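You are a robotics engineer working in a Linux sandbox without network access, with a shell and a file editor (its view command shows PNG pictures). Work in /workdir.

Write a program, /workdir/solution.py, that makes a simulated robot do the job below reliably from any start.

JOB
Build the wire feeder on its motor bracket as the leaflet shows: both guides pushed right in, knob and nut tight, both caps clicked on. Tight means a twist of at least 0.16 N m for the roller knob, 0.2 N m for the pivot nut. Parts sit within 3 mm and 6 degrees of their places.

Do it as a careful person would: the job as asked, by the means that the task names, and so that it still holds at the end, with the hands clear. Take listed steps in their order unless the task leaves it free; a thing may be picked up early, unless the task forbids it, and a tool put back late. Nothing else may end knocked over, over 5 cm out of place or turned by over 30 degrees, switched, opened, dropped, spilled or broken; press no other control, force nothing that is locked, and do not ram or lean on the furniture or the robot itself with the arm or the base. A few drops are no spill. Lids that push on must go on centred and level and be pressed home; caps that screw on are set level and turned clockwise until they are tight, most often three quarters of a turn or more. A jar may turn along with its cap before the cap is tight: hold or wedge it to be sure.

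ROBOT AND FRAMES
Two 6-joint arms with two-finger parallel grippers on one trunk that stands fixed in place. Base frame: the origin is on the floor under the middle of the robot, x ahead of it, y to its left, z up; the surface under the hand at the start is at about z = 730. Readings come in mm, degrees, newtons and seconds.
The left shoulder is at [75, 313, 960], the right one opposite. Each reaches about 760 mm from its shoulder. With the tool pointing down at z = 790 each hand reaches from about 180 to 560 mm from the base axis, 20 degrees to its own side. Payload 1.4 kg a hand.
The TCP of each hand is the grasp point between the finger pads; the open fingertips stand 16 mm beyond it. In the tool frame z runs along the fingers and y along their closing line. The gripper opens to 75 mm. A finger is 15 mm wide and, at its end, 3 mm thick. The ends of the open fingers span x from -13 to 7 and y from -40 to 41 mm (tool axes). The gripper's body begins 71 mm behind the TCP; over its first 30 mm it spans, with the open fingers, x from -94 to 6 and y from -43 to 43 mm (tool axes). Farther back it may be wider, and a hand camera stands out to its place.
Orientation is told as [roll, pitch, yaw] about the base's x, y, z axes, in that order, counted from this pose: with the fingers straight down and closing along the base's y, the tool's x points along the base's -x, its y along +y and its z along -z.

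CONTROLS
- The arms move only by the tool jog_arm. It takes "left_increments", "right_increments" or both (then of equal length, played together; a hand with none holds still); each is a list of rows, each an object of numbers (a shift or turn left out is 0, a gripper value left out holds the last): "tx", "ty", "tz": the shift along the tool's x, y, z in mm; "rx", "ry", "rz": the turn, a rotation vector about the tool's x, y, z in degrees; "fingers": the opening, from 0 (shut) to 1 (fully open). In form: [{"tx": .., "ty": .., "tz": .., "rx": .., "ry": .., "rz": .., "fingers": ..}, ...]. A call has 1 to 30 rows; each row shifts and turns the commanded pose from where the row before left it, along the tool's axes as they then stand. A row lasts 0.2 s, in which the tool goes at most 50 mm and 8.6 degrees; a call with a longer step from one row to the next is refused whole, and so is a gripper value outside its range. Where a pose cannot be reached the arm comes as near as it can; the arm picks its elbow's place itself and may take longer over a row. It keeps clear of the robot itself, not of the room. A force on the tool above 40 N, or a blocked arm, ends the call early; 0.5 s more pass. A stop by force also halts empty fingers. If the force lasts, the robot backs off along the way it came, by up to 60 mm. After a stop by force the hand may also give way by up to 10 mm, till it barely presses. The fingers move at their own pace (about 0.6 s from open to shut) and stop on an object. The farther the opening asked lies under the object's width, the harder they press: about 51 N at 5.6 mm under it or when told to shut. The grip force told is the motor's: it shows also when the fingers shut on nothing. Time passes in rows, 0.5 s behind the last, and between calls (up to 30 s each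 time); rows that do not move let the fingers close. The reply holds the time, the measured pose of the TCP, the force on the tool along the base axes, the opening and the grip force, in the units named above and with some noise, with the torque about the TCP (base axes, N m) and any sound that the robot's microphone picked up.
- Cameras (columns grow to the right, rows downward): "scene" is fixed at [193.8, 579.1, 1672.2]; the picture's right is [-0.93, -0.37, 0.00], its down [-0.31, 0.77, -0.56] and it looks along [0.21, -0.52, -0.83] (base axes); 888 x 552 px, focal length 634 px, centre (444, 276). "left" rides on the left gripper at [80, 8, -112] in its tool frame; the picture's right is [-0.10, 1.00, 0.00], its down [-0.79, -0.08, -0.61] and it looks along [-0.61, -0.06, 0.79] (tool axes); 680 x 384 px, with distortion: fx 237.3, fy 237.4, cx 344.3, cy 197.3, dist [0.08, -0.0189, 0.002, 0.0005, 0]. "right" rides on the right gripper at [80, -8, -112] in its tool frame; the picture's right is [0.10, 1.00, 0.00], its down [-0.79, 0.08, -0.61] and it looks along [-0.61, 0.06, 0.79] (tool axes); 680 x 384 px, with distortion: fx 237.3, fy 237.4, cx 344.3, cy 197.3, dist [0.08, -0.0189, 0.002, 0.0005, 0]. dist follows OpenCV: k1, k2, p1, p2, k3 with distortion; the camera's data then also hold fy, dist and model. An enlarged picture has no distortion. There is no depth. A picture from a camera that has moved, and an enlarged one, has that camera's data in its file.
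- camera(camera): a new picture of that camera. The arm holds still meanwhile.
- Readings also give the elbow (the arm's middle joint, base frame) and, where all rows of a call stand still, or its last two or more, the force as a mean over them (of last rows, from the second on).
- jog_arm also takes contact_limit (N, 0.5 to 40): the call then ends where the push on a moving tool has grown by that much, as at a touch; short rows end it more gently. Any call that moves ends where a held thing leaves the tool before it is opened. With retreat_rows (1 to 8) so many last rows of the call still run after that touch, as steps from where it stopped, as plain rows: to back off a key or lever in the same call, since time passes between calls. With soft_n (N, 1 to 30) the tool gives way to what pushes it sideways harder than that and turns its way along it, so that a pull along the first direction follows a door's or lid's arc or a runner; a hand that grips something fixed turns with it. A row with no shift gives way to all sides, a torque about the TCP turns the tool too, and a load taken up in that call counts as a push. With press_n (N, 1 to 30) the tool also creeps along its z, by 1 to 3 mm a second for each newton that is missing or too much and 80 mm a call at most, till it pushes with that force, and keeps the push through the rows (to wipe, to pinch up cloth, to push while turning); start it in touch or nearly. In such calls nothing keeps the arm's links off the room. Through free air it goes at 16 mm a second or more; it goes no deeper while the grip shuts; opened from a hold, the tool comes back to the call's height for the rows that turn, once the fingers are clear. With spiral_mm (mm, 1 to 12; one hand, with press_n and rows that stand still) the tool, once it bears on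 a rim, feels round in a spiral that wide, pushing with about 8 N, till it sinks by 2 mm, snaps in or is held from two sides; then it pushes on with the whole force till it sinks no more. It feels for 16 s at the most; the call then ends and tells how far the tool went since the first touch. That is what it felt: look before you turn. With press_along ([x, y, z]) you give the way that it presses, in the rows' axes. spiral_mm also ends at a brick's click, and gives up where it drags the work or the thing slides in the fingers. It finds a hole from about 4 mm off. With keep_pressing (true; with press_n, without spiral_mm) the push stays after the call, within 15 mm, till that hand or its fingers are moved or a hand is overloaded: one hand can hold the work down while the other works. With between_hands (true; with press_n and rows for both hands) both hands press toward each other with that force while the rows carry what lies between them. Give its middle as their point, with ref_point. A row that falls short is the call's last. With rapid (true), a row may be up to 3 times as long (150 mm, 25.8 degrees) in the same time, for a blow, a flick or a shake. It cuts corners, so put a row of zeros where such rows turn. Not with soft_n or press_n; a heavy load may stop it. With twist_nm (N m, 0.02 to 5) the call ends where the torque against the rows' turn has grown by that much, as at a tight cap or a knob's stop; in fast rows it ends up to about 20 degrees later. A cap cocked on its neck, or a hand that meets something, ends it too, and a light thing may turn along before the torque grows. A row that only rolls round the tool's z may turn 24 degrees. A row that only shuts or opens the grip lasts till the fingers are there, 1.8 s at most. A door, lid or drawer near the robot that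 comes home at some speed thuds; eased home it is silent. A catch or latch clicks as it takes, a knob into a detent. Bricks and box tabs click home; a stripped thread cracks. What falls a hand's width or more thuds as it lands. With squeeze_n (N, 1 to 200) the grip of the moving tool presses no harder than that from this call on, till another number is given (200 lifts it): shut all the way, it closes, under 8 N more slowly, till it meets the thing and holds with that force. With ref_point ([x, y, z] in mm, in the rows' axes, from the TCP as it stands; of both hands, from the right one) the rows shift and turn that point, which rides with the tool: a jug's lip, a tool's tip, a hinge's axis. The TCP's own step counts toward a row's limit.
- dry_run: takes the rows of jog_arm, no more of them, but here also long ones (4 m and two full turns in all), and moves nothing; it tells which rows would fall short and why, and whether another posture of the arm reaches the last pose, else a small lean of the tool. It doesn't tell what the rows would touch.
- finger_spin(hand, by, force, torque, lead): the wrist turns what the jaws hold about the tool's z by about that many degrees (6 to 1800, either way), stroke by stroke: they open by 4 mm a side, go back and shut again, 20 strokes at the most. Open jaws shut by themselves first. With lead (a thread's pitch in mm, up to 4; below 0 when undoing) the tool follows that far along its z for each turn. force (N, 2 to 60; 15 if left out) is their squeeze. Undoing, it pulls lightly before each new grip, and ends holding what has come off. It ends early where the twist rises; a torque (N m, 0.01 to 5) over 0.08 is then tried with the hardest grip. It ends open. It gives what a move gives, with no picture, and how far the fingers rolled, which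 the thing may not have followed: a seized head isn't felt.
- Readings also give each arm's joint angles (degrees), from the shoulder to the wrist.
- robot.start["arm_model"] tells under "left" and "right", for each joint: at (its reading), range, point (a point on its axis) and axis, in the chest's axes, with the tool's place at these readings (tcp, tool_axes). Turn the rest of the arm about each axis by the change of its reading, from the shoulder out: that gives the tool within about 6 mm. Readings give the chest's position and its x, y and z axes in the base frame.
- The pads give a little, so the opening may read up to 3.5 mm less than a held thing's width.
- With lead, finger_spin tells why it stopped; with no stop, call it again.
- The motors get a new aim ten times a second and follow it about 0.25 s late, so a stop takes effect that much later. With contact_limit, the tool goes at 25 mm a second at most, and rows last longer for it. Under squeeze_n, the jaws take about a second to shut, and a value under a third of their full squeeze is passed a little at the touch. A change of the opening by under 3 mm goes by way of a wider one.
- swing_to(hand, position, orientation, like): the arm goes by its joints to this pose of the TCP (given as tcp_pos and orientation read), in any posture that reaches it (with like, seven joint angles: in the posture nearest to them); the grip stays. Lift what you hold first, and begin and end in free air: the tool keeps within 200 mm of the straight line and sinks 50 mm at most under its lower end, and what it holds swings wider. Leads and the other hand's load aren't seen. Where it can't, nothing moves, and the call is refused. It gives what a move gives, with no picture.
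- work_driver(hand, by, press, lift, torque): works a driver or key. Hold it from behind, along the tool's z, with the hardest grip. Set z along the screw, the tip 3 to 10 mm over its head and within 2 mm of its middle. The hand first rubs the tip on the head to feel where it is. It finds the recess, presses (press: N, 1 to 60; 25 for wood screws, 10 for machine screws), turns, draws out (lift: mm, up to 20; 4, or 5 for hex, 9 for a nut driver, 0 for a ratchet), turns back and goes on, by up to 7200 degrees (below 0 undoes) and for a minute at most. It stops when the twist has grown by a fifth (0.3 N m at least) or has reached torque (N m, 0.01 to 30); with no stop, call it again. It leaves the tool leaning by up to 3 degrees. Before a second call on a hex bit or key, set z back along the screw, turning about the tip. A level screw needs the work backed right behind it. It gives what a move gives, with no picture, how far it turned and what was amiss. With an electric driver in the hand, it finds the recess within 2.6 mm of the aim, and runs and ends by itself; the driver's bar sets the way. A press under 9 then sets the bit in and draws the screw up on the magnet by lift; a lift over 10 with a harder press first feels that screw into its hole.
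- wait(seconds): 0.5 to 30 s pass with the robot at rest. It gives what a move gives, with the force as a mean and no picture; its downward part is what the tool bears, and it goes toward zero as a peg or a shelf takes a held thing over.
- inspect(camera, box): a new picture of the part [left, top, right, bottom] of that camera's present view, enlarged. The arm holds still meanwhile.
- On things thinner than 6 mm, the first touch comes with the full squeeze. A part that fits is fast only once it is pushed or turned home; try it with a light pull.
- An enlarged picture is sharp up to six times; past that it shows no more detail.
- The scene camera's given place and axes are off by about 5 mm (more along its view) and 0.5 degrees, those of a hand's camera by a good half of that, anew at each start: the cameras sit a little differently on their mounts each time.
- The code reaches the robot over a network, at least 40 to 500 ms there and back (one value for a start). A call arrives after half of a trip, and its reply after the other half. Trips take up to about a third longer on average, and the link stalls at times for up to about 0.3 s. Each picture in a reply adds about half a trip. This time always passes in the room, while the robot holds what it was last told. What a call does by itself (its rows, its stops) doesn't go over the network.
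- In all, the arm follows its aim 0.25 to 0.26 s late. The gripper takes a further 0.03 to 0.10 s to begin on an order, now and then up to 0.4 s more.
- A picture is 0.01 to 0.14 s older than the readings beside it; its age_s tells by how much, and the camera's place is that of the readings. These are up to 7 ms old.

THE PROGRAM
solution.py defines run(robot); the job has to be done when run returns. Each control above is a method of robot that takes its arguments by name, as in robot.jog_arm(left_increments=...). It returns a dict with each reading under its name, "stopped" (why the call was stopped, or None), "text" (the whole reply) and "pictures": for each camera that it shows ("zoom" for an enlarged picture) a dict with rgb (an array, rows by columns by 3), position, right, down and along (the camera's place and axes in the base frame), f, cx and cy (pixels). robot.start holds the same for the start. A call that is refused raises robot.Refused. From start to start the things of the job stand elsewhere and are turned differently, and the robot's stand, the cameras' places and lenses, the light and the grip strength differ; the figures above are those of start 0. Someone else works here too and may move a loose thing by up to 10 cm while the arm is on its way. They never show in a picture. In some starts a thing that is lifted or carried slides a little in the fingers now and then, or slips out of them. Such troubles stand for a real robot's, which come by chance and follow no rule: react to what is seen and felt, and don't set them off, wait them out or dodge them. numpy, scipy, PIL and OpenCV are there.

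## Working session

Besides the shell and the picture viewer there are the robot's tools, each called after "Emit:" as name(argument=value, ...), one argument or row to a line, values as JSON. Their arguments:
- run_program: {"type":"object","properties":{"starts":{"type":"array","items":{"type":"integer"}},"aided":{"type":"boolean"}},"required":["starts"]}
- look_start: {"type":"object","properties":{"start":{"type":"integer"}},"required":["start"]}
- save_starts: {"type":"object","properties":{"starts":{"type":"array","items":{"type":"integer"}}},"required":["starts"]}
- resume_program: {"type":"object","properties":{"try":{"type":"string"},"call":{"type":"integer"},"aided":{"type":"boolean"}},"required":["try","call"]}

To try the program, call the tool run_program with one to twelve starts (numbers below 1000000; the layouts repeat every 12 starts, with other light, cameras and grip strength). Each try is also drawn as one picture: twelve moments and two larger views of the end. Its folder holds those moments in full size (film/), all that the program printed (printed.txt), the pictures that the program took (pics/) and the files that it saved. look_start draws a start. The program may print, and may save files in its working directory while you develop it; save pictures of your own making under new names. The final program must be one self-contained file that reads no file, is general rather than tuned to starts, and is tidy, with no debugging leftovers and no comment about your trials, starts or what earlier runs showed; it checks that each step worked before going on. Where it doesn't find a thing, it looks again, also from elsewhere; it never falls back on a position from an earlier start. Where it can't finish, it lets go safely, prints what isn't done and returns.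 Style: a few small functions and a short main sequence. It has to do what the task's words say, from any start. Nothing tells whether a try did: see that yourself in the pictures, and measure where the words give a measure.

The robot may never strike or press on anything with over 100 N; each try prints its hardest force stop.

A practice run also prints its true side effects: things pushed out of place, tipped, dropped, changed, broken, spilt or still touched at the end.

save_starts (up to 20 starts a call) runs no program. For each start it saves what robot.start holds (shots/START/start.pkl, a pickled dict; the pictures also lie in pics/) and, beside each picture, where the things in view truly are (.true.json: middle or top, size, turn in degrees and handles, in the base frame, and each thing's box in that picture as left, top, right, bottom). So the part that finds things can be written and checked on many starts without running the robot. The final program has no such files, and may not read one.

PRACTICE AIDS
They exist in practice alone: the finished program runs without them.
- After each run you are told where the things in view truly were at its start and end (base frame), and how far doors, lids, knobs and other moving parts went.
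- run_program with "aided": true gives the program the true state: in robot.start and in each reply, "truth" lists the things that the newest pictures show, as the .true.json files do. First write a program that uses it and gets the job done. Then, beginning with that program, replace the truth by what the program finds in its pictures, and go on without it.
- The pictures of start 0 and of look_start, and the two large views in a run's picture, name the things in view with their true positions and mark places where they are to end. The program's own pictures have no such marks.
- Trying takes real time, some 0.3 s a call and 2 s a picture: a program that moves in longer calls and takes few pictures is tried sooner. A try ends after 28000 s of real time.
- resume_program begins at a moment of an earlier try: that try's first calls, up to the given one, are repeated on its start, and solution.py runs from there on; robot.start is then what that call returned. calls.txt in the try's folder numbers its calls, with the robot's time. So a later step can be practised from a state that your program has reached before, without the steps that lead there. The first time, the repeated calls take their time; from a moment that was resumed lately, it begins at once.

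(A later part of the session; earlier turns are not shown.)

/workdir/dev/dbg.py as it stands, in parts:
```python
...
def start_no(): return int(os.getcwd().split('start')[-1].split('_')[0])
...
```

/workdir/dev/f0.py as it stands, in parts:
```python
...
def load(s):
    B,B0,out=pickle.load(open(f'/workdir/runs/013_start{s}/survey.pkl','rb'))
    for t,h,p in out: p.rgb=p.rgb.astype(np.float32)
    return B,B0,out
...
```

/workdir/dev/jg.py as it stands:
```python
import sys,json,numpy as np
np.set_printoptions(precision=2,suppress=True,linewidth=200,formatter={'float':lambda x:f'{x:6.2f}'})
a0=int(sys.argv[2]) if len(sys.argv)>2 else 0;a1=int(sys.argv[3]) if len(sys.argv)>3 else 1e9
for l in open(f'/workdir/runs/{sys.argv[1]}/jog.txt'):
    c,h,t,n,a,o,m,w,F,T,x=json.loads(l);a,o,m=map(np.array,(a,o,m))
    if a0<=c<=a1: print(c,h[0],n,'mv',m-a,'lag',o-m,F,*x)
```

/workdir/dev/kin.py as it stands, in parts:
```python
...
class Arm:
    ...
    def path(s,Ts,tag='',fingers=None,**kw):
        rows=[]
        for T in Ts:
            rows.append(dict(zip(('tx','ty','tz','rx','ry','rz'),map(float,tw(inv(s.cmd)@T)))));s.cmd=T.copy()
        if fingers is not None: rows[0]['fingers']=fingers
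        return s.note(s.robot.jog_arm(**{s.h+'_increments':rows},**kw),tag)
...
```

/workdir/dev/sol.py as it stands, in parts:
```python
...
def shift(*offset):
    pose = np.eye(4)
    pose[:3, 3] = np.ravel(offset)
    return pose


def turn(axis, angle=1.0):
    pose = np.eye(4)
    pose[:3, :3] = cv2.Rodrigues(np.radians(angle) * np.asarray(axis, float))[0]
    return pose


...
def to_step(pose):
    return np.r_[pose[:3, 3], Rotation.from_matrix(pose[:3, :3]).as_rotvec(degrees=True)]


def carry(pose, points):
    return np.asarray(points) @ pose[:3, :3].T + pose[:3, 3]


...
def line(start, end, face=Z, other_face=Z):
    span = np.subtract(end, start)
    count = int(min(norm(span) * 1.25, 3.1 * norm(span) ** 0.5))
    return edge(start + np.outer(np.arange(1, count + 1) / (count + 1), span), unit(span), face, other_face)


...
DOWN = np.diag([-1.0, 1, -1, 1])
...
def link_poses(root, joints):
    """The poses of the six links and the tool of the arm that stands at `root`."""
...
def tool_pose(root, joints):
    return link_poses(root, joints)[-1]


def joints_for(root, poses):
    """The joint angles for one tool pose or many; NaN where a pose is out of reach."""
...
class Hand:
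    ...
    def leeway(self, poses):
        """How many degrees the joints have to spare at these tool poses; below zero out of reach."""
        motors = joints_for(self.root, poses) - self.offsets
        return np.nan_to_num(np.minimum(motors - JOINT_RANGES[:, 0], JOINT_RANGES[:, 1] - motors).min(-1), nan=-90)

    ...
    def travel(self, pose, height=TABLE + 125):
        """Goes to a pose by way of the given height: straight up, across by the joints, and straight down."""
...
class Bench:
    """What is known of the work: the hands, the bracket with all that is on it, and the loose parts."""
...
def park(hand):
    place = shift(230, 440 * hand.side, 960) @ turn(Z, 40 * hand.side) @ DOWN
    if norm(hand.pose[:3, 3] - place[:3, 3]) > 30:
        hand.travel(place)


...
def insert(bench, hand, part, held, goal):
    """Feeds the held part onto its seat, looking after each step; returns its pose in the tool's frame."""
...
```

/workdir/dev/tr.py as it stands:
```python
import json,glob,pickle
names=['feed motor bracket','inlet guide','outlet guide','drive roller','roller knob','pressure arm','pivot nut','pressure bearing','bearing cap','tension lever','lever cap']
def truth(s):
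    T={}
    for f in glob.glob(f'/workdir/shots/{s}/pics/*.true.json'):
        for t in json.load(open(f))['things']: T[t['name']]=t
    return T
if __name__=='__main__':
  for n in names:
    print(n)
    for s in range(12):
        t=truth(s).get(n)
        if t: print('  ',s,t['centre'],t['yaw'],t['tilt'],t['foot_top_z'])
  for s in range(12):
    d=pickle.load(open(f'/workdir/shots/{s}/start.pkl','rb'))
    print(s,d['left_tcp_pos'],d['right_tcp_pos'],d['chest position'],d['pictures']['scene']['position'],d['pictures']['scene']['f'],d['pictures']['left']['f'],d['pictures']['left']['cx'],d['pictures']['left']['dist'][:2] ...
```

```bash
cd /workdir; cut -c1-190 runs/025_start3/o.txt | grep -v 'blob\|offsets' | tail -n +14
```

```text
[29] bracket right [ 0.08 -1.71 -0.45 -0.08  0.   -0.3 ] 0.65
[31] bracket right [-1.2   0.71 -0.16  0.58  0.07 -0.05] 0.62
[80] [('inlet guide', np.float64(0.68)), ('outlet guide', np.float64(0.6)), ('drive roller', np.float64(0.75)), ('roller knob', np.float64(0.61)), ('pressure arm', np.float64(0.46)), ('pivot
[80] CHECKPOINT inlet guide t 118.90 cpu 36.96
[80] plan inlet guide 6.60 direct 6.60 here 3.06 0 spin 180 tilt 75.00 4
[83] loose inlet guide [554.83 271.52 734.73] [-0.38  0.92  0.1 ] moved [ 3.96 -1.49 -3.22] 0.86
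[83] plan inlet guide 2.68 direct 2.68 here -0.86 0 spin 180 tilt 75.00 4
[85] near [-0.54 -2.04 -0.42] 0.84
[86] at grip [ 0.63  0.99 -0.6  -0.13 -0.23  0.18]
[87] closed 12.50 50.80
[89] held inlet guide [-15.62  -0.41  14.78] [ 0.86 -0.43 -1.84 -0.49 -0.21 -0.  ] 0.62
[89] seat cost 3.40
[92] bracket left [ 0.71 -1.56  1.67 -0.34  0.12 -0.26] 0.45
[93] held inlet guide [-15.46  -0.38  14.49] [ 0.24  0.03  0.23 -0.29 -0.35 -0.  ] 0.77
[93] off [-11.08   3.8 ] 48.51 [-0.29 -0.18 -1.47] 0 [2.2, -4.5, 0.4] None
[95] bracket left [ 2.46  0.31  0.65  0.08 -0.05  0.25] 0.63
[96] held inlet guide [-15.49  -0.32  14.54] [-0.04  0.06 -0.05 -0.12 -0.07 -0.  ] 0.80
[96] off [-2.97 -0.86] 43.80 [-0.64 -0.   -0.14] 0 [2.1, -4.3, -0.9] None
[98] bracket left [-0.3  -0.63 -0.21 -0.05  0.04  0.14] 0.68
[99] held inlet guide [-15.41  -0.28  14.47] [ 0.05  0.05  0.1  -0.04  0.13  0.  ] 0.83
[99] off [-0.07  0.49] 39.19 [0.04 0.17 0.02] 0 [7.0, -11.0, -0.7] None
[101] bracket left [ 0.59  0.14 -0.01 -0.03 -0.09 -0.09] 0.66
[102] held inlet guide [-15.38  -0.27  14.44] [ 0.02  0.    0.04 -0.03  0.04  0.  ] 0.84
[102] off [-0.88  0.21] 35.06 [0.14 0.01 0.16] 0 [4.4, -7.6, -1.0] None
[104] bracket left [-0.01  1.06 -0.45  0.28  0.01  0.  ] 0.65
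[105] held inlet guide [-15.42  -0.25  14.38] [ 0.07  0.02 -0.03  0.03 -0.44 -0.1 ] 0.74
[105] off [0.81 0.65] 30.32 [ 0.22 -0.32  0.13] 0 [-1.7, 1.2, -2.0] None
[107] bracket left [ 0.06 -0.52 -0.36 -0.05  0.02  0.01] 0.65
[108] held inlet guide [-15.47  -0.25  14.59] [-0.19 -0.   -0.1  -0.    0.5  -0.  ] 0.73
[108] off [-0.07  0.27] 28.85 [-0.2   0.59  0.17] 0 [2.2, -7.0, 0.9] None
[110] bracket left [ 0.26  1.9  -0.46  0.4  -0.16  0.07] 0.65
[111] held inlet guide [-15.41  -0.24  14.63] [-0.05  0.01  0.05  0.03  0.32 -0.  ] 0.63
[111] off [0.86 0.12] 23.61 [-0.09  0.58  0.25] 0 [-5.1, 8.1, -1.4] None
[113] bracket left [-0.62 -1.54  0.29 -0.35  0.07 -0.21] 0.62
[114] held inlet guide [-15.57  -0.25  14.82] [-0.14  0.   -0.2   0.03 -0.04 -0.  ] 0.59
[114] off [ 0.79 -0.06] 19.55 [0.1  0.07 0.07] 0 [1.9, -4.2, 0.3] None
[116] bracket left [ 0.5  -0.23  0.44 -0.07  0.01  0.03] 0.64
[117] held inlet guide [-15.58  -0.25  14.83] [-0.01  0.   -0.01  0.03 -0.02 -0.  ] 0.57
[117] off [-0.09  0.07] 15.74 [ 0.29  0.04 -0.01] 0 [4.4, -6.9, 0.4] None
[119] bracket left [ 0.12  0.12 -0.4   0.03  0.01  0.06] 0.63
[120] held inlet guide [-15.55  -0.25  14.66] [ 0.15 -0.01  0.07  0.02 -0.45 -0.09] 0.62
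[120] off [0.25 0.58] 11.13 [ 0.28 -0.39 -0.18] 0 [-0.2, -0.9, -0.1] None
[122] bracket left [-0.12  0.04  0.21 -0.04  0.   -0.06] 0.62
[123] held inlet guide [-15.53  -0.23  14.58] [ 0.08  0.02  0.04  0.06 -0.21 -0.08] 0.66
[123] off [0.35 0.47] 7.92 [-0.03 -0.27 -0.13] 0 [1.9, -3.8, -0.9] None
[125] bracket left [-0.35 -0.09  0.01 -0.05  0.03 -0.  ] 0.60
[126] held inlet guide [-15.47  -0.22  14.47] [ 0.09  0.01  0.09  0.05  0.04 -0.  ] 0.67
[126] off [0.38 0.5 ] 2.65 [ 0.32 -0.07  0.3 ] 0 [4.5, -6.5, 0.8] None
[128] bracket left [ 0.18  1.89 -1.12  0.28 -0.09 -0.05] 0.60
[129] held inlet guide [-15.41  -0.19  14.37] [ 0.08  0.03  0.09  0.02  0.02 -0.  ] 0.66
[129] off [0.35 0.44] 1.25 [-0.03 -0.02  0.18] 0 [-6.3, 6.7, -1.4] None
[131] bracket left [ 0.4  -1.48  0.19 -0.21  0.05  0.03] 0.59
[132] held inlet guide [-15.42  -0.19  14.39] [-0.01  0.01 -0.02  0.02 -0.02 -0.  ] 0.66
[132] off [0.32 0.42] 1.34 [-0.07  0.11  0.16] 1 [-1.3, -1.4, 2.9] None
[134] bracket left [ 1.59 -0.01  0.41  0.03 -0.19  0.04] 0.60
[135] held inlet guide [-15.44  -0.19  14.4 ] [-0.01 -0.   -0.02  0.01  0.04  0.07] 0.66
[135] off [0.26 0.3 ] 1.30 [-0.31  0.15  0.25] 2 [1.1, -7.8, 2.1] None
[137] bracket left [ 1.42  1.09 -0.34  0.14 -0.17  0.15] 0.60
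[138] held inlet guide [-15.42  -0.18  14.37] [ 0.03  0.01  0.02  0.03 -0.14 -0.07] 0.66
[138] off [0.4  0.37] 1.30 [-0.24 -0.   -0.08] 3 [-10.1, 1.6, 0.3] None
[140] bracket left [ 6.27 -0.96  0.12 -0.04 -0.1   0.76] 0.59
[141] held inlet guide [-15.4   -0.15  14.35] [ 0.02  0.03  0.03  0.04  0.02 -0.  ] 0.66
[141] off [0.57 0.18] 1.32 [-0.4  -0.5   0.35] 4 [-5.1, -3.9, 2.6] None
[143] bracket left [-2.43  1.93 -0.68 -0.49 -1.81  1.01] 0.15
[143] TROUBLE the bracket is not where it was
[143] END t 163.60 cpu 42.36
```

```bash
cd /workdir; dev/lg runs/025_start1; echo; dev/lg runs/025_start9 | tail -22
```

```text
[3] spot [ 463.86 -116.96  725.66] 0.70
[70] [('inlet guide', np.float64(0.67)), ('outlet guide', np.float64(0.55)), ('drive roller', np.float64(0.79)), ('roller knob', np.float64(0.52)), ('pressure arm', np.fl
[70] CHECKPOINT inlet guide t 130.90 cpu 26.58
[70] plan inlet guide 5.35 direct 5.35 here 2.64 0 spin 180 tilt 67.50 4
[73] loose inlet guide [475.84 123.19 744.74] [-0.96 -0.27  0.12] moved [-0.94  4.92  1.6 ] 0.82
[73] plan inlet guide 1.44 direct 1.44 here -1.03 0 spin 180 tilt 67.50 4
[133] seated inlet guide [-0.55  0.9   0.79 -1.5   0.08 -0.  ] 0.53
[133] CHECKPOINT outlet guide t 203.20 cpu 31.95
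[133] plan outlet guide 5.46 direct 5.46 here 2.32 1 spin 180 tilt 75.00 5
[137] loose outlet guide [ 450.92 -387.72  743.16] [-0.61  0.79  0.06] moved [-2.81  2.13  1.25] 0.68
[137] plan outlet guide 1.55 direct 1.55 here -1.03 1 spin 180 tilt 75.00 5
[188] seated outlet guide [0.63 0.48 0.41 0.37 0.43 0.  ] 0.79
[188] CHECKPOINT drive roller t 275.30 cpu 36.60
[188] plan drive roller 3.55 direct 3.55 here 2.89 1 spin 330 tilt 0.00 3
[191] loose drive roller [234.79 -65.08 731.49] [ 0.02 -0.    1.  ] moved [-0.62  1.73  4.44] 0.80
[191] plan drive roller -0.16 direct -0.16 here -0.82 1 spin 15 tilt 0.00 3
[232] seated drive roller [-0.18 -0.36  0.17  0.1  -0.03 -0.  ] 0.83
[232] CHECKPOINT roller knob t 333.30 cpu 41.06
[232] plan roller knob 3.07 direct 3.07 here 2.21 1 spin 105 tilt 0.00 1
[235] loose roller knob [302.15 -68.58 733.  ] [ 0.04 -0.01  1.  ] moved [1.48 4.93 2.49] 0.56
[235] plan roller knob -0.50 direct -0.50 here -1.29 1 spin 120 tilt 0.00 1
[258] stroke None 0.08 25.90
[260] seated roller knob [-0.11  0.16  6.27 -0.03  0.13  0.  ] 0.75
[267] stroke None 0.13 25.80
[269] seated roller knob [-0.12  0.02  5.59 -0.05  0.05  0.  ] 0.77
[276] stroke None 0.11 25.90
[278] seated roller knob [-0.24  0.2   5.12  0.05  0.14  0.  ] 0.73
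[285] stroke None 0.10 25.60
[287] seated roller knob [-0.13  0.07  4.41 -0.04  0.05  0.  ] 0.72
[294] stroke None 0.07 25.90
[296] seated roller knob [-0.36  0.06  3.97  0.19  0.16 -0.  ] 0.73
[303] stroke None 0.11 25.60
[305] seated roller knob [-0.3   0.05  3.28  0.11  0.07  0.  ] 0.72
[312] stroke None 0.04 25.90
[314] seated roller knob [-0.32  0.03  2.66  0.12  0.15  0.  ] 0.73
[321] stroke None 0.13 25.60
[323] seated roller knob [-0.26  0.05  1.98  0.07  0.06  0.  ] 0.71
[330] stroke None 0.10 26.10
[332] seated roller knob [-0.32 -0.07  1.5   0.03  0.18  0.  ] 0.67
[339] stroke None 0.33 25.80
[341] seated roller knob [-0.36 -0.01  0.98 -0.04  0.16 -0.  ] 0.72
[344] tighten [0.   0.47 0.52]
[349] seated roller knob [-0.12 -0.06  0.85  0.05  0.01  0.  ] 0.64
[349] CHECKPOINT pressure arm t 602.80 cpu 46.85
[349] plan pressure arm 15.31 direct 15.31 here 2.75 1 spin 195 tilt -45.00 4
[352] loose pressure arm [415.88 247.99 749.27] [-0.01 -0.06  1.  ] moved [ 9.79 -0.73  8.36] 0.48
[352] plan pressure arm 11.25 direct 11.25 here 2.47 1 spin 195 tilt -45.00 4
[404] seated pressure arm [-0.15 -1.6  -0.55  0.4  -0.32  1.14] 0.49
[404] CHECKPOINT pivot nut t 674.60 cpu 58.46
[404] plan pivot nut 4.98 direct 4.98 here 3.53 1 spin 345 tilt -22.50 2
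[407] loose pivot nut [496.88  15.24 732.01] [-0.01 -0.01  1.  ] moved [4.68 8.   2.74] 0.79
[407] plan pivot nut 1.92 direct 1.92 here 0.47 1 spin 135 tilt -22.50 2
[436] stroke None 0.08 24.00
[438] seated pivot nut [-0.4  -0.03  5.88  0.14  0.34  0.  ] 0.80
[443] stroke None 0.03 24.00
[445] seated pivot nut [-0.53 -0.17  5.39  0.12  0.33  0.  ] 0.80
[450] stroke None 0.10 23.80
[452] seated pivot nut [-0.67 -0.18  4.93  0.08  0.34  0.  ] 0.80
[457] stroke None 0.12 23.80
[459] seated pivot nut [-0.56 -0.12  4.29  0.15  0.27  0.  ] 0.79
[464] stroke None 0.11 23.80
[466] seated pivot nut [-0.61 -0.1   3.73  0.1   0.25  0.  ] 0.75
[471] stroke None 0.15 23.80
[473] seated pivot nut [-0.68 -0.15  3.22  0.18  0.3   0.  ] 0.79
[478] stroke None 0.11 23.80
[480] seated pivot nut [-0.53 -0.15  2.52  0.18  0.31  0.  ] 0.80
[485] stroke None 0.14 23.80
[487] seated pivot nut [-0.59 -0.1   2.    0.21  0.27  0.  ] 0.80
[492] stroke None 0.11 23.80
[494] seated pivot nut [-0.53 -0.1   1.37  0.22  0.28  0.  ] 0.77
[499] stroke None 0.08 23.80
[501] seated pivot nut [-0.58 -0.12  0.86  0.27  0.26  0.  ] 0.77
[506] stroke None 0.24 24.00
[508] seated pivot nut [-0.31 -0.12  0.26  0.    0.29  0.  ] 0.85
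[509] tighten [0]
[514] SAID ['stopped in row 12 (right hand): the torque grew by the amount asked; the commanded pose is now the measured one']
[514] stroke stopped in row 12 (right hand): the torque grew by the amount asked; the commanded pose is now the measured one 0.06 22.80
[516] seated pivot nut [-0.16  0.08 -0.11 -0.19  0.12  0.  ] 0.71
[546] tighten [0.   0.05 0.17 0.27 0.21 0.3  0.35 0.25 0.27 0.25 0.35 0.27 0.29 0.24 0.29 0.31 0.32 0.33 0.33 0.28 0.29 0.4  0.32 0.34 0.33 0.28 0.32 0.38 0.41 0.4 ]
[551] stroke None 0.08 24.00
[553] seated pivot nut [-0.37  0.12 -0.12  0.2   0.1  -0.  ] 0.74
[558] SAID ['stopped in row 27 (right hand): the held thing left the tool; the commanded pose is now the measured one']
[558] TROUBLE stopped in row 27 (right hand): the held thing left the tool; the commanded pose is now the measured one
[558] END t 1027.50 cpu 66.19

[398] TROUBLE the fingers missed the pressure arm
[398] CHECKPOINT pressure arm t 526.40 cpu 56.69
[398] plan pressure arm 4.60 direct 4.60 here 2.40 1 spin 195 tilt -7.50 3
[401] loose pressure arm [239.26  58.93 732.84] [-0.07 -0.04  1.  ] moved [ 1.17  1.29 -0.39] 0.55
[401] plan pressure arm 1.47 direct 1.47 here -0.44 1 spin 195 tilt -7.50 3
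[406] TROUBLE the fingers missed the pressure arm
[406] CHECKPOINT pressure arm t 540.30 cpu 59.21
[406] plan pressure arm 4.84 direct 4.84 here 2.60 1 spin 195 tilt -7.50 3
[409] loose pressure arm [239.55  58.87 732.11] [-0.08 -0.05  1.  ] moved [ 0.29 -0.07 -0.73] 0.56
[409] plan pressure arm 1.62 direct 1.62 here -0.33 1 spin 195 tilt -7.50 3
[414] TROUBLE the fingers missed the pressure arm
[414] CHECKPOINT pressure arm t 554.70 cpu 61.77
[414] plan pressure arm 4.95 direct 4.95 here 2.68 1 spin 165 tilt -7.50 4
[417] loose pressure arm [241.32  58.86 731.  ] [-0.07 -0.05  1.  ] moved [ 1.77 -0.01 -1.11] 0.58
[417] plan pressure arm 1.34 direct 1.34 here -0.86 1 spin 165 tilt 0.00 3
[422] TROUBLE the fingers missed the pressure arm
[422] CHECKPOINT pressure arm t 569.90 cpu 64.23
[422] plan pressure arm 4.87 direct 4.87 here 2.61 1 spin 165 tilt -7.50 4
[425] loose pressure arm [241.41  59.12 731.24] [-0.07 -0.05  1.  ] moved [0.09 0.27 0.24] 0.55
[425] plan pressure arm 1.35 direct 1.35 here -0.85 1 spin 165 tilt 0.00 3
[430] TROUBLE the fingers missed the pressure arm
[430] END t 585.10 cpu 66.73
```

```bash
cd /workdir; for s in 1 9 6; do echo == $s; grep '\] off\|\] bracket\|CHECK\|seated\|SAID' runs/025_start$s/o.txt | grep -v offsets | awk '/CHECKPOINT inlet/{p=1} /CHECKPOINT drive/{p=0} p' | awk '/bracket/{b=$0; sub(/.*bracket [a-z]+ /,"",b); next} {print $0, " | ", b}' | cut -c1-170 | awk '{ if ($0 ~ /\] off/) { match($0, /\] [-0-9.]+ \[/); h=substr($0,RSTART+2,RLENGTH-4)+0; if (h<6) print } else print}' ; done
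```

```text
== 1
[70] CHECKPOINT inlet guide t 130.90 cpu 26.58  |  
[110] off [ 0.33 -0.84] 3.99 [-0.15 -0.38 -0.43] 0 [-7.4, 6.2, -1.0] None  |  [-0.45  0.42 -0.33  0.08  0.1   0.02] 0.56
[113] off [ 0.11 -0.85] 1.06 [-0.15  0.03 -0.13] 0 [-5.2, 4.9, 0.3] None  |  [ 0.34  0.08  0.48  0.02 -0.12  0.03] 0.55
[116] off [-0.02 -0.84] 1.07 [-0.04  0.43  0.27] 1 [-1.3, 1.1, -0.2] None  |  [ 0.45 -0.48  0.44 -0.07 -0.11 -0.05] 0.55
[119] off [-0.04 -0.76] 0.92 [-0.01  0.35  0.28] 2 [5.7, -1.5, 0.7] None  |  [ 1.07  0.26  0.81  0.1  -0.15 -0.07] 0.56
[122] off [-0.01 -0.8 ] 1.00 [0.04 0.31 0.23] 3 [4.6, 2.5, 0.6] None  |  [ 0.77 -0.64  0.35 -0.05 -0.06 -0.03] 0.54
[125] off [ 0.78 -0.93] 0.99 [-0.35  0.28  0.31] 4 [-7.9, 13.4, -1.7] None  |  [ 2.5  -0.75 -0.44 -0.01 -0.07  0.17] 0.54
[128] off [ 1.72 -2.14] 1.48 [-3.59 -0.97 -0.9 ] 5 [-1.2, 4.4, -2.2] None  |  [12.66 -2.    0.55  0.07 -0.02  2.07] 0.57
[133] seated inlet guide [-0.55  0.9   0.79 -1.5   0.08 -0.  ] 0.53  |  [-3.34  1.8  -0.31  0.26  0.34  0.27] 0.61
[133] CHECKPOINT outlet guide t 203.20 cpu 31.95  |  [-3.34  1.8  -0.31  0.26  0.34  0.27] 0.61
[174] off [-0.52  0.18] 4.18 [-0.11  0.05  0.12] 0 [-3.5, -0.6, 0.0] None  |  [-0.53 -0.78 -0.2  -0.16  0.13  0.05] 0.58
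[177] off [0.   0.51] 1.13 [-0.15  0.06  0.06] 0 [-1.9, -1.1, 1.6] None  |  [-0.28  0.87  0.35  0.16 -0.    0.02] 0.58
[180] off [0.11 0.45] 0.87 [-0.23 -0.06  0.1 ] 1 [5.9, -0.1, -0.4] None  |  [-0.03  0.31  0.63  0.07  0.07  0.  ] 0.56
[183] off [0.16 0.58] 0.73 [ 0.17 -0.01  0.06] 2 [-2.3, -4.6, -0.2] None  |  [-1.06 -0.8   0.01 -0.14  0.09  0.14] 0.58
[188] seated outlet guide [0.63 0.48 0.41 0.37 0.43 0.  ] 0.79  |  [ 2.33  1.1   0.15  0.23 -0.22 -0.2 ] 0.63
== 9
[75] CHECKPOINT inlet guide t 110.70 cpu 32.10  |  
[115] off [ 0.78 -0.04] 4.59 [-0.11 -0.27 -0.  ] 0 [-3.9, 3.0, 0.4] None  |  [ 1.03 -0.11 -0.35 -0.15 -0.12 -0.24] 0.50
[118] off [-0.11  0.03] 1.44 [-0.02  0.02  0.26] 0 [-4.3, 3.8, 1.3] None  |  [ 0.15 -0.02 -0.36 -0.02  0.02 -0.02] 0.51
[121] off [-0.2   0.06] 1.39 [0.05 0.17 0.49] 1 [-0.5, 3.1, 2.8] None  |  [ 0.24  0.28  0.39  0.07 -0.06 -0.08] 0.49
[124] off [-0.16  0.07] 1.32 [0.04 0.13 0.52] 2 [1.7, 2.9, -1.0] None  |  [ 0.82 -0.16  1.33  0.11 -0.1  -0.02] 0.51
[127] off [-0.15  0.04] 1.33 [0.06 0.13 0.5 ] 3 [1.7, 4.4, -1.2] None  |  [ 1.24 -0.26  0.34  0.05 -0.11 -0.15] 0.49
[130] off [ 0.11 -0.73] 1.25 [-0.38  0.03  0.52] 4 [-3.0, 8.3, -2.4] None  |  [ 1.8  -0.42 -0.08  0.02 -0.    0.25] 0.47
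[133] off [ 1.01 -2.68] 1.43 [-4.47 -0.19  0.12] 5 [-2.2, 6.1, -4.2] None  |  [ 8.73 -3.43  0.79  0.14 -0.04  3.  ] 0.48
[138] seated inlet guide [-0.59  0.44  0.62 -2.78 -0.45  0.  ] 0.80  |  [-3.06  0.47 -0.52 -0.04  0.24  0.51] 0.62
[138] CHECKPOINT outlet guide t 153.00 cpu 37.44  |  [-3.06  0.47 -0.52 -0.04  0.24  0.51] 0.62
[185] off [-0.02  0.42] 3.64 [-0.05 -0.47  0.07] 0 [0.7, -0.4, 0.4] None  |  [-0.32  0.39  0.27  0.07  0.13 -0.02] 0.77
[188] off [ 0.79 -0.03] 1.65 [-0.15 -0.41  0.07] 0 [-2.5, -1.0, 0.6] None  |  [-0.52 -0.26 -0.46 -0.1   0.1   0.  ] 0.78
[192] off [ 1.17 -0.26] 0.64 [-0.24 -1.24  0.06] 0 [-2.4, -1.5, 0.0] None  |  [ 0.14  0.4   0.22  0.01 -0.02 -0.1 ] 0.78
[196] off [1.56 0.26] 0.65 [ 0.14 -1.01 -0.11] 1 [-2.3, -0.7, 2.9] None  |  [ 1.53  0.65 -0.24  0.07 -0.04 -0.13] 0.80
[201] seated outlet guide [ 0.31  0.19  0.32 -0.09 -0.26  0.  ] 0.73  |  [ 1.17 -0.16  0.41  0.11 -0.27  0.01] 0.74
== 6
[85] CHECKPOINT inlet guide t 127.80 cpu 41.14  |  
[124] off [ 0.59 -0.24] 5.93 [-0.06 -0.22 -0.02] 0 [-3.6, 3.4, 0.5] None  |  [ 0.51  0.04  0.6   0.01 -0.1   0.08] 0.57
[127] off [ 0.7  -0.35] 1.38 [-0.12 -0.18 -0.07] 0 [-3.7, 3.7, 0.3] None  |  [-0.38 -0.03 -0.73 -0.04  0.05 -0.06] 0.58
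[130] off [ 0.41 -0.31] 1.34 [-0.2   0.06 -0.07] 1 [-2.1, 3.2, 1.2] None  |  [-0.01  0.11 -0.16  0.    0.06  0.08] 0.58
[133] off [ 0.3  -0.14] 1.30 [ 0.09  0.3  -0.03] 2 [-7.5, 6.6, 0.3] None  |  [ 0.46 -0.21  0.06 -0.06 -0.05 -0.06] 0.59
[136] off [ 0.25 -0.1 ] 1.32 [ 0.06  0.42 -0.02] 3 [-7.3, 8.1, -0.6] None  |  [ 0.69  0.03  0.41  0.01 -0.13 -0.  ] 0.58
[139] off [ 0.33 -0.17] 1.35 [-0.06  0.41 -0.04] 4 [-7.4, 6.9, -0.3] None  |  [ 0.84  0.1   0.55 -0.02 -0.2   0.01] 0.59
[142] off [ 0.6  -0.13] 1.53 [-0.13  0.55 -0.01] 5 [-8.7, 7.2, -0.7] None  |  [ 0.75 -0.16 -0.09 -0.07  0.01  0.22] 0.58
[145] off [2.19 0.01] 1.61 [-0.46 -1.13  0.03] 6 [-6.0, 6.6, -2.8] None  |  [9.54 0.83 0.27 0.09 0.01 0.74] 0.59
```

```bash
cd /workdir; grep -n 'closed\|near\|at grip' runs/025_start9/o.txt | tail -16; grep closed runs/025_start1/o.txt
```

```text
205:[246] closed 26.10 54.50
281:[395] near [-0.48  0.43 -0.74] 0.45
282:[396] at grip [  4.75  14.36 -58.34  -3.8    3.19   0.26]
283:[397] closed 0.00 41.30
289:[403] near [ 1.39 -1.26  0.17] 0.50
290:[404] at grip [  6.83  17.1  -62.99  -4.85   3.44  -0.19]
291:[405] closed 0.00 42.40
297:[411] near [ 0.53 -0.66  0.9 ] 0.51
298:[412] at grip [ 11.71  21.53 -67.14  -5.86   4.37   0.63]
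299:[413] closed 0.00 41.20
305:[419] near [-2.    0.01  0.82] 0.54
306:[420] at grip [ 27.85   9.83 -63.23  -3.19   6.79  -0.18]
307:[421] closed 0.00 41.90
313:[427] near [-1.95 -0.16  0.86] 0.56
314:[428] at grip [ 29.22   8.28 -60.87  -2.83   6.65  -0.15]
315:[429] closed 0.00 42.10
[77] closed 12.80 59.30
[141] closed 12.60 59.20
[195] closed 28.60 58.90
[239] closed 25.60 58.60
[356] closed 17.10 58.80
[411] closed 23.70 59.20
```

```bash
cd /workdir; ls runs/025_start9 | head -30; sed -n '392,398p' runs/025_start9/calls.txt | cut -c1-300; python3 dev/jg.py 025_start9 388 398; cat runs/025_start9/printed.txt | head
```

```text
calls.txt
ck_138.pkl
ck_201.pkl
ck_237.pkl
ck_389.pkl
ck_398.pkl
ck_406.pkl
ck_414.pkl
ck_422.pkl
ck_75.pkl
film
film.png
fit
jog.txt
o.txt
pics
printed.txt
solution.py
392 519.5 s jog_arm
393 519.6 s inspect
394 522.2 s jog_arm
395 522.2 s inspect
396 524.5 s jog_arm
397 525.5 s jog_arm
398 526.4 s jog_arm
390 r 30 mv [ 28.21   4.17  -9.86   4.01   6.18  93.98] lag [  0.33   0.77  -0.33  -0.59   0.05   0.00] [-1.0, -0.4, -0.1]
391 r 16 mv [ 13.11   6.71   2.05 -10.08   2.33  42.92] lag [  0.16   0.94   0.77  -1.44   0.06  -0.05] [0.5, 0.9, 2.4]
392 r 1 mv [  0.14  -0.02   0.67  -0.48   0.11  -0.03] lag [  0.02   0.96   0.11  -0.95  -0.04  -0.03] [-1.2, -1.7, 1.1]
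394 r 4 mv [  0.03   1.15   0.60  -1.77   0.70   0.57] lag [ -0.15   4.20   2.47  -9.00   0.95   0.03] [-1.0, -3.1, 2.5]
396 r 10 mv [ -0.00  -0.10  -0.00   2.04   0.07  -0.20] lag [ -0.07   7.89   3.63 -15.59   1.08  -0.75] [1.4, 3.1, 1.3]
397 r 1 mv [  0.07   0.06   0.55  -0.59  -0.09  -0.27] lag [ -0.13   7.83   3.08 -15.00   1.17  -0.48] [1.3, 0.9, 0.7]
398 r 1 mv [  0.01  -0.01   0.01  -0.01   0.00  -0.01] lag [ -0.15   7.83   3.06 -14.99   1.17  -0.47] [0.4, -0.9, 1.6]
```

View /workdir/runs/025_start9/film.png

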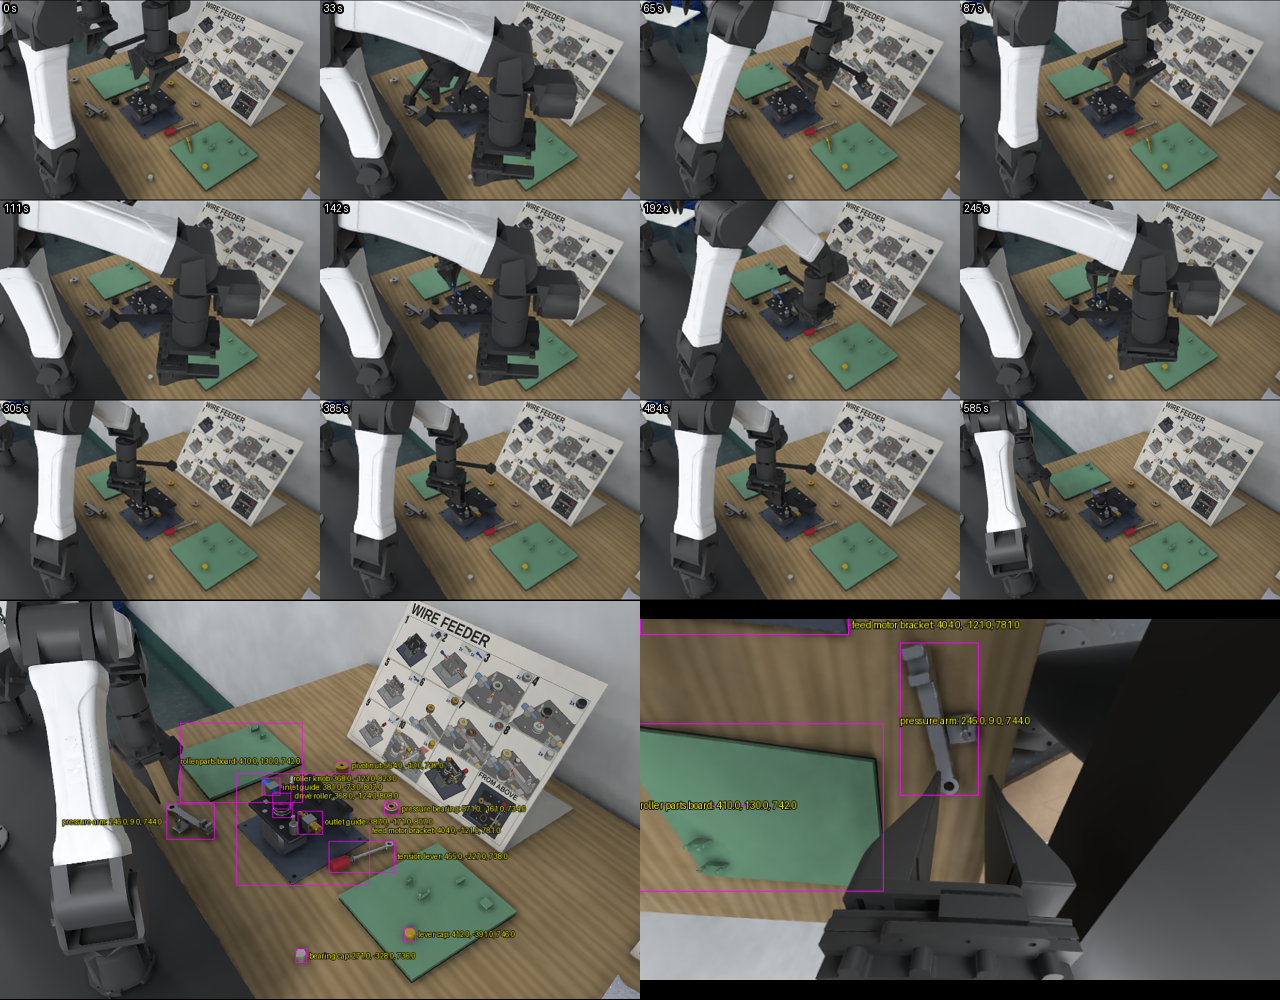

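```bash
cd /workdir; cp solution.py dev/main1.py; cat > solution.py <<'E'
import sys; sys.path.insert(0,'/workdir/dev')
from dbg import *
@guarded
def run(robot):
    b=Bench(robot)
    for h in b.hands: park(h)
    h=b.hands[start_no()%2];rng=np.random.default_rng(start_no());out=[]
    h.travel(shift(380,150*h.side,900)@DOWN)
    while len(out)<700:
        p=shift(rng.uniform(150,380),-h.side*rng.uniform(-450,450),rng.uniform(740,860))@turn(Z,rng.uniform(0,360))@turn(Y,55*rng.uniform()**1)@turn(Z,rng.uniform(0,360))@DOWN
        if h.leeway(p)<3: continue
        q=joints_for(h.root,p)
        P=[tool_pose(h.root,a) for a in np.linspace(h.ordered,q,9)]
        rows=[dict(zip(('tx','ty','tz','rx','ry','rz'),to_step(inv(a)@c).tolist())) for a,c in zip(P,P[1:])]
        try: t=robot.dry_run(**{h.name+'_increments':rows})['text']
        except Exception as e: t='REF '+str(e)
        out.append((q,p,t))
    pickle.dump((h.name,out),open('dry.pkl','wb'))
E
```

```text
(no output)
```

Emit:
run_program(
  starts=[9],
)

```text
start 9: the program ran to its end; ended at 68 s after 703 calls; force stops 0; side effects: none; picture: runs/026_start9/film.png
truly, at the start (base frame, mm): feed motor bracket middle [410.0, -110.0, 781.0], turned -90.0 degrees; drive roller middle [261.0, 226.0, 736.0], turned -21.0 degrees; inlet guide middle [563.0, 148.0, 736.0], turned 121.0 degrees; outlet guide middle [426.0, -305.0, 746.0], turned 62.0 degrees; pressure arm middle [245.0, 9.0, 744.0], turned -73.0 degrees; pressure bearing middle [571.0, -161.0, 734.0], turned -62.0 degrees; tension lever middle [455.0, -227.0, 738.0], turned 84.0 degrees; roller knob middle [336.0, 11.0, 738.0], turned 64.0 degrees; pivot nut middle [564.0, -17.0, 737.0], turned -21.0 degrees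; bearing cap middle [271.0, -328.0, 736.0], turned 139.0 degrees; lever cap middle [412.0, -391.0, 746.0], turned 115.0 degrees; roller parts board middle [410.0, 130.0, 742.0], turned -90.0 degrees; lever parts board middle [472.0, -360.0, 742.0], turned -91.0 degrees; wire feeder leaflet middle [740.0, -138.0, 863.0], turned -89.0 degrees
truly, at the end (base frame, mm): feed motor bracket middle [410.0, -110.0, 781.0], turned -90.0 degrees; drive roller middle [261.0, 226.0, 736.0], turned -21.0 degrees; inlet guide middle [563.0, 148.0, 736.0], turned 121.0 degrees; outlet guide middle [426.0, -305.0, 746.0], turned 62.0 degrees; pressure arm middle [245.0, 9.0, 744.0], turned -73.0 degrees; pressure bearing middle [571.0, -161.0, 734.0], turned -62.0 degrees; tension lever middle [455.0, -227.0, 738.0], turned 84.0 degrees; roller knob middle [336.0, 11.0, 738.0], turned 64.0 degrees; pivot nut middle [564.0, -17.0, 737.0], turned -21.0 degrees; bearing cap middle [271.0, -328.0, 736.0], turned 139.0 degrees; lever cap middle [412.0, -391.0, 746.0], turned 115.0 degrees; lever parts board middle [472.0, -360.0, 742.0], turned -91.0 degrees; roller parts board middle [410.0, 130.0, 742.0], turned -90.0 degrees; wire feeder leaflet middle [740.0, -138.0, 863.0], turned -89.0 degrees
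truly, parts that move: castor wheel turns from 0 (shut) to 360 (open) degrees: -0.1 at the start, -0.1 to -0.1 on the way, -0.1 at the end; castor fork turns from 0 (shut) to 360 (open) degrees: -1.6 at the start, -1.6 to -1.6 on the way, -1.6 at the end
```

```bash
cd /workdir/dev; cat > d0.py <<'E'
from dbg import *
import re,collections
n,out=pickle.load(open('../runs/026_start9/dry.pkl','rb'))
c=collections.Counter(re.sub(r'[-0-9.]+','#',t)[:260] for q,p,t in out)
for k,v in c.most_common(12): print(v,k)
E
python3 d0.py
```

```text
469 every row is in reach
64 right hand would fall short: row # (row #: the arm would meet the robot's body; short by # mm and # degrees; no clear posture reaches the last pose from here; it does with the tool turned by [#, #, #] degrees about the base axes)
63 right hand would fall short: row #, # (row #: the arm would meet the robot's body; short by # mm and # degrees; no clear posture reaches the last pose from here)
57 right hand would fall short: row # (row #: the arm would meet the robot's body; short by # mm and # degrees; no clear posture reaches the last pose from here)
24 right hand would fall short: row #, #, # (row #: the arm would meet the robot's body; short by # mm and # degrees; no clear posture reaches the last pose from here)
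18 right hand would fall short: row #, # (row #: the arm would meet the robot's body; short by # mm and # degrees; no clear posture reaches the last pose from here; it does with the tool turned by [#, #, #] degrees about the base axes)
3 right hand would fall short: row #, #, # (row #: the arm would meet the robot's body; short by # mm and # degrees; no clear posture reaches the last pose from here; it does with the tool turned by [#, #, #] degrees about the base axes)
1 right hand would fall short: row #, # (row #: the arm would meet the robot's body; short by # mm and # degrees; another posture of the arm reaches the last pose)
1 right hand would fall short: row #, #, #, # (row #: the arm would meet the robot's body; short by # mm and # degrees; no clear posture reaches the last pose from here)
```

```bash
cd /workdir/dev; cat > d0.py <<'E'
from dbg import *
import re,collections
n,out=pickle.load(open('../runs/026_start9/dry.pkl','rb'))
root=np.array([60.,-300,960])
bad=np.array(['short' in t for q,p,t in out])
L=np.array([[l[:3,3] for l in link_poses(root,q)]+[carry(p,[88,0,-120])] for q,p,t in out])
im=np.full((900,1500,3),255,np.uint8)
for k,(j,ax) in enumerate([(3,(0,1)),(4,(0,1)),(7,(0,1))]):
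    for l,b in zip(L,bad):
        cv2.circle(im,(int(l[j,0]+50+500*k),int(450-l[j,1])),3,(0,0,255) if b else (0,160,0),-1)
    for x in (0,100,200,300): cv2.line(im,(x+50+500*k,0),(x+50+500*k,900),(200,200,200))
for y in range(-400,401,100): cv2.line(im,(0,450-y),(1500,450-y),(200,200,200) if y else (0,0,0))
cv2.imwrite('v/m.png',im)
E
python3 d0.py
```

```text
(no output)
```

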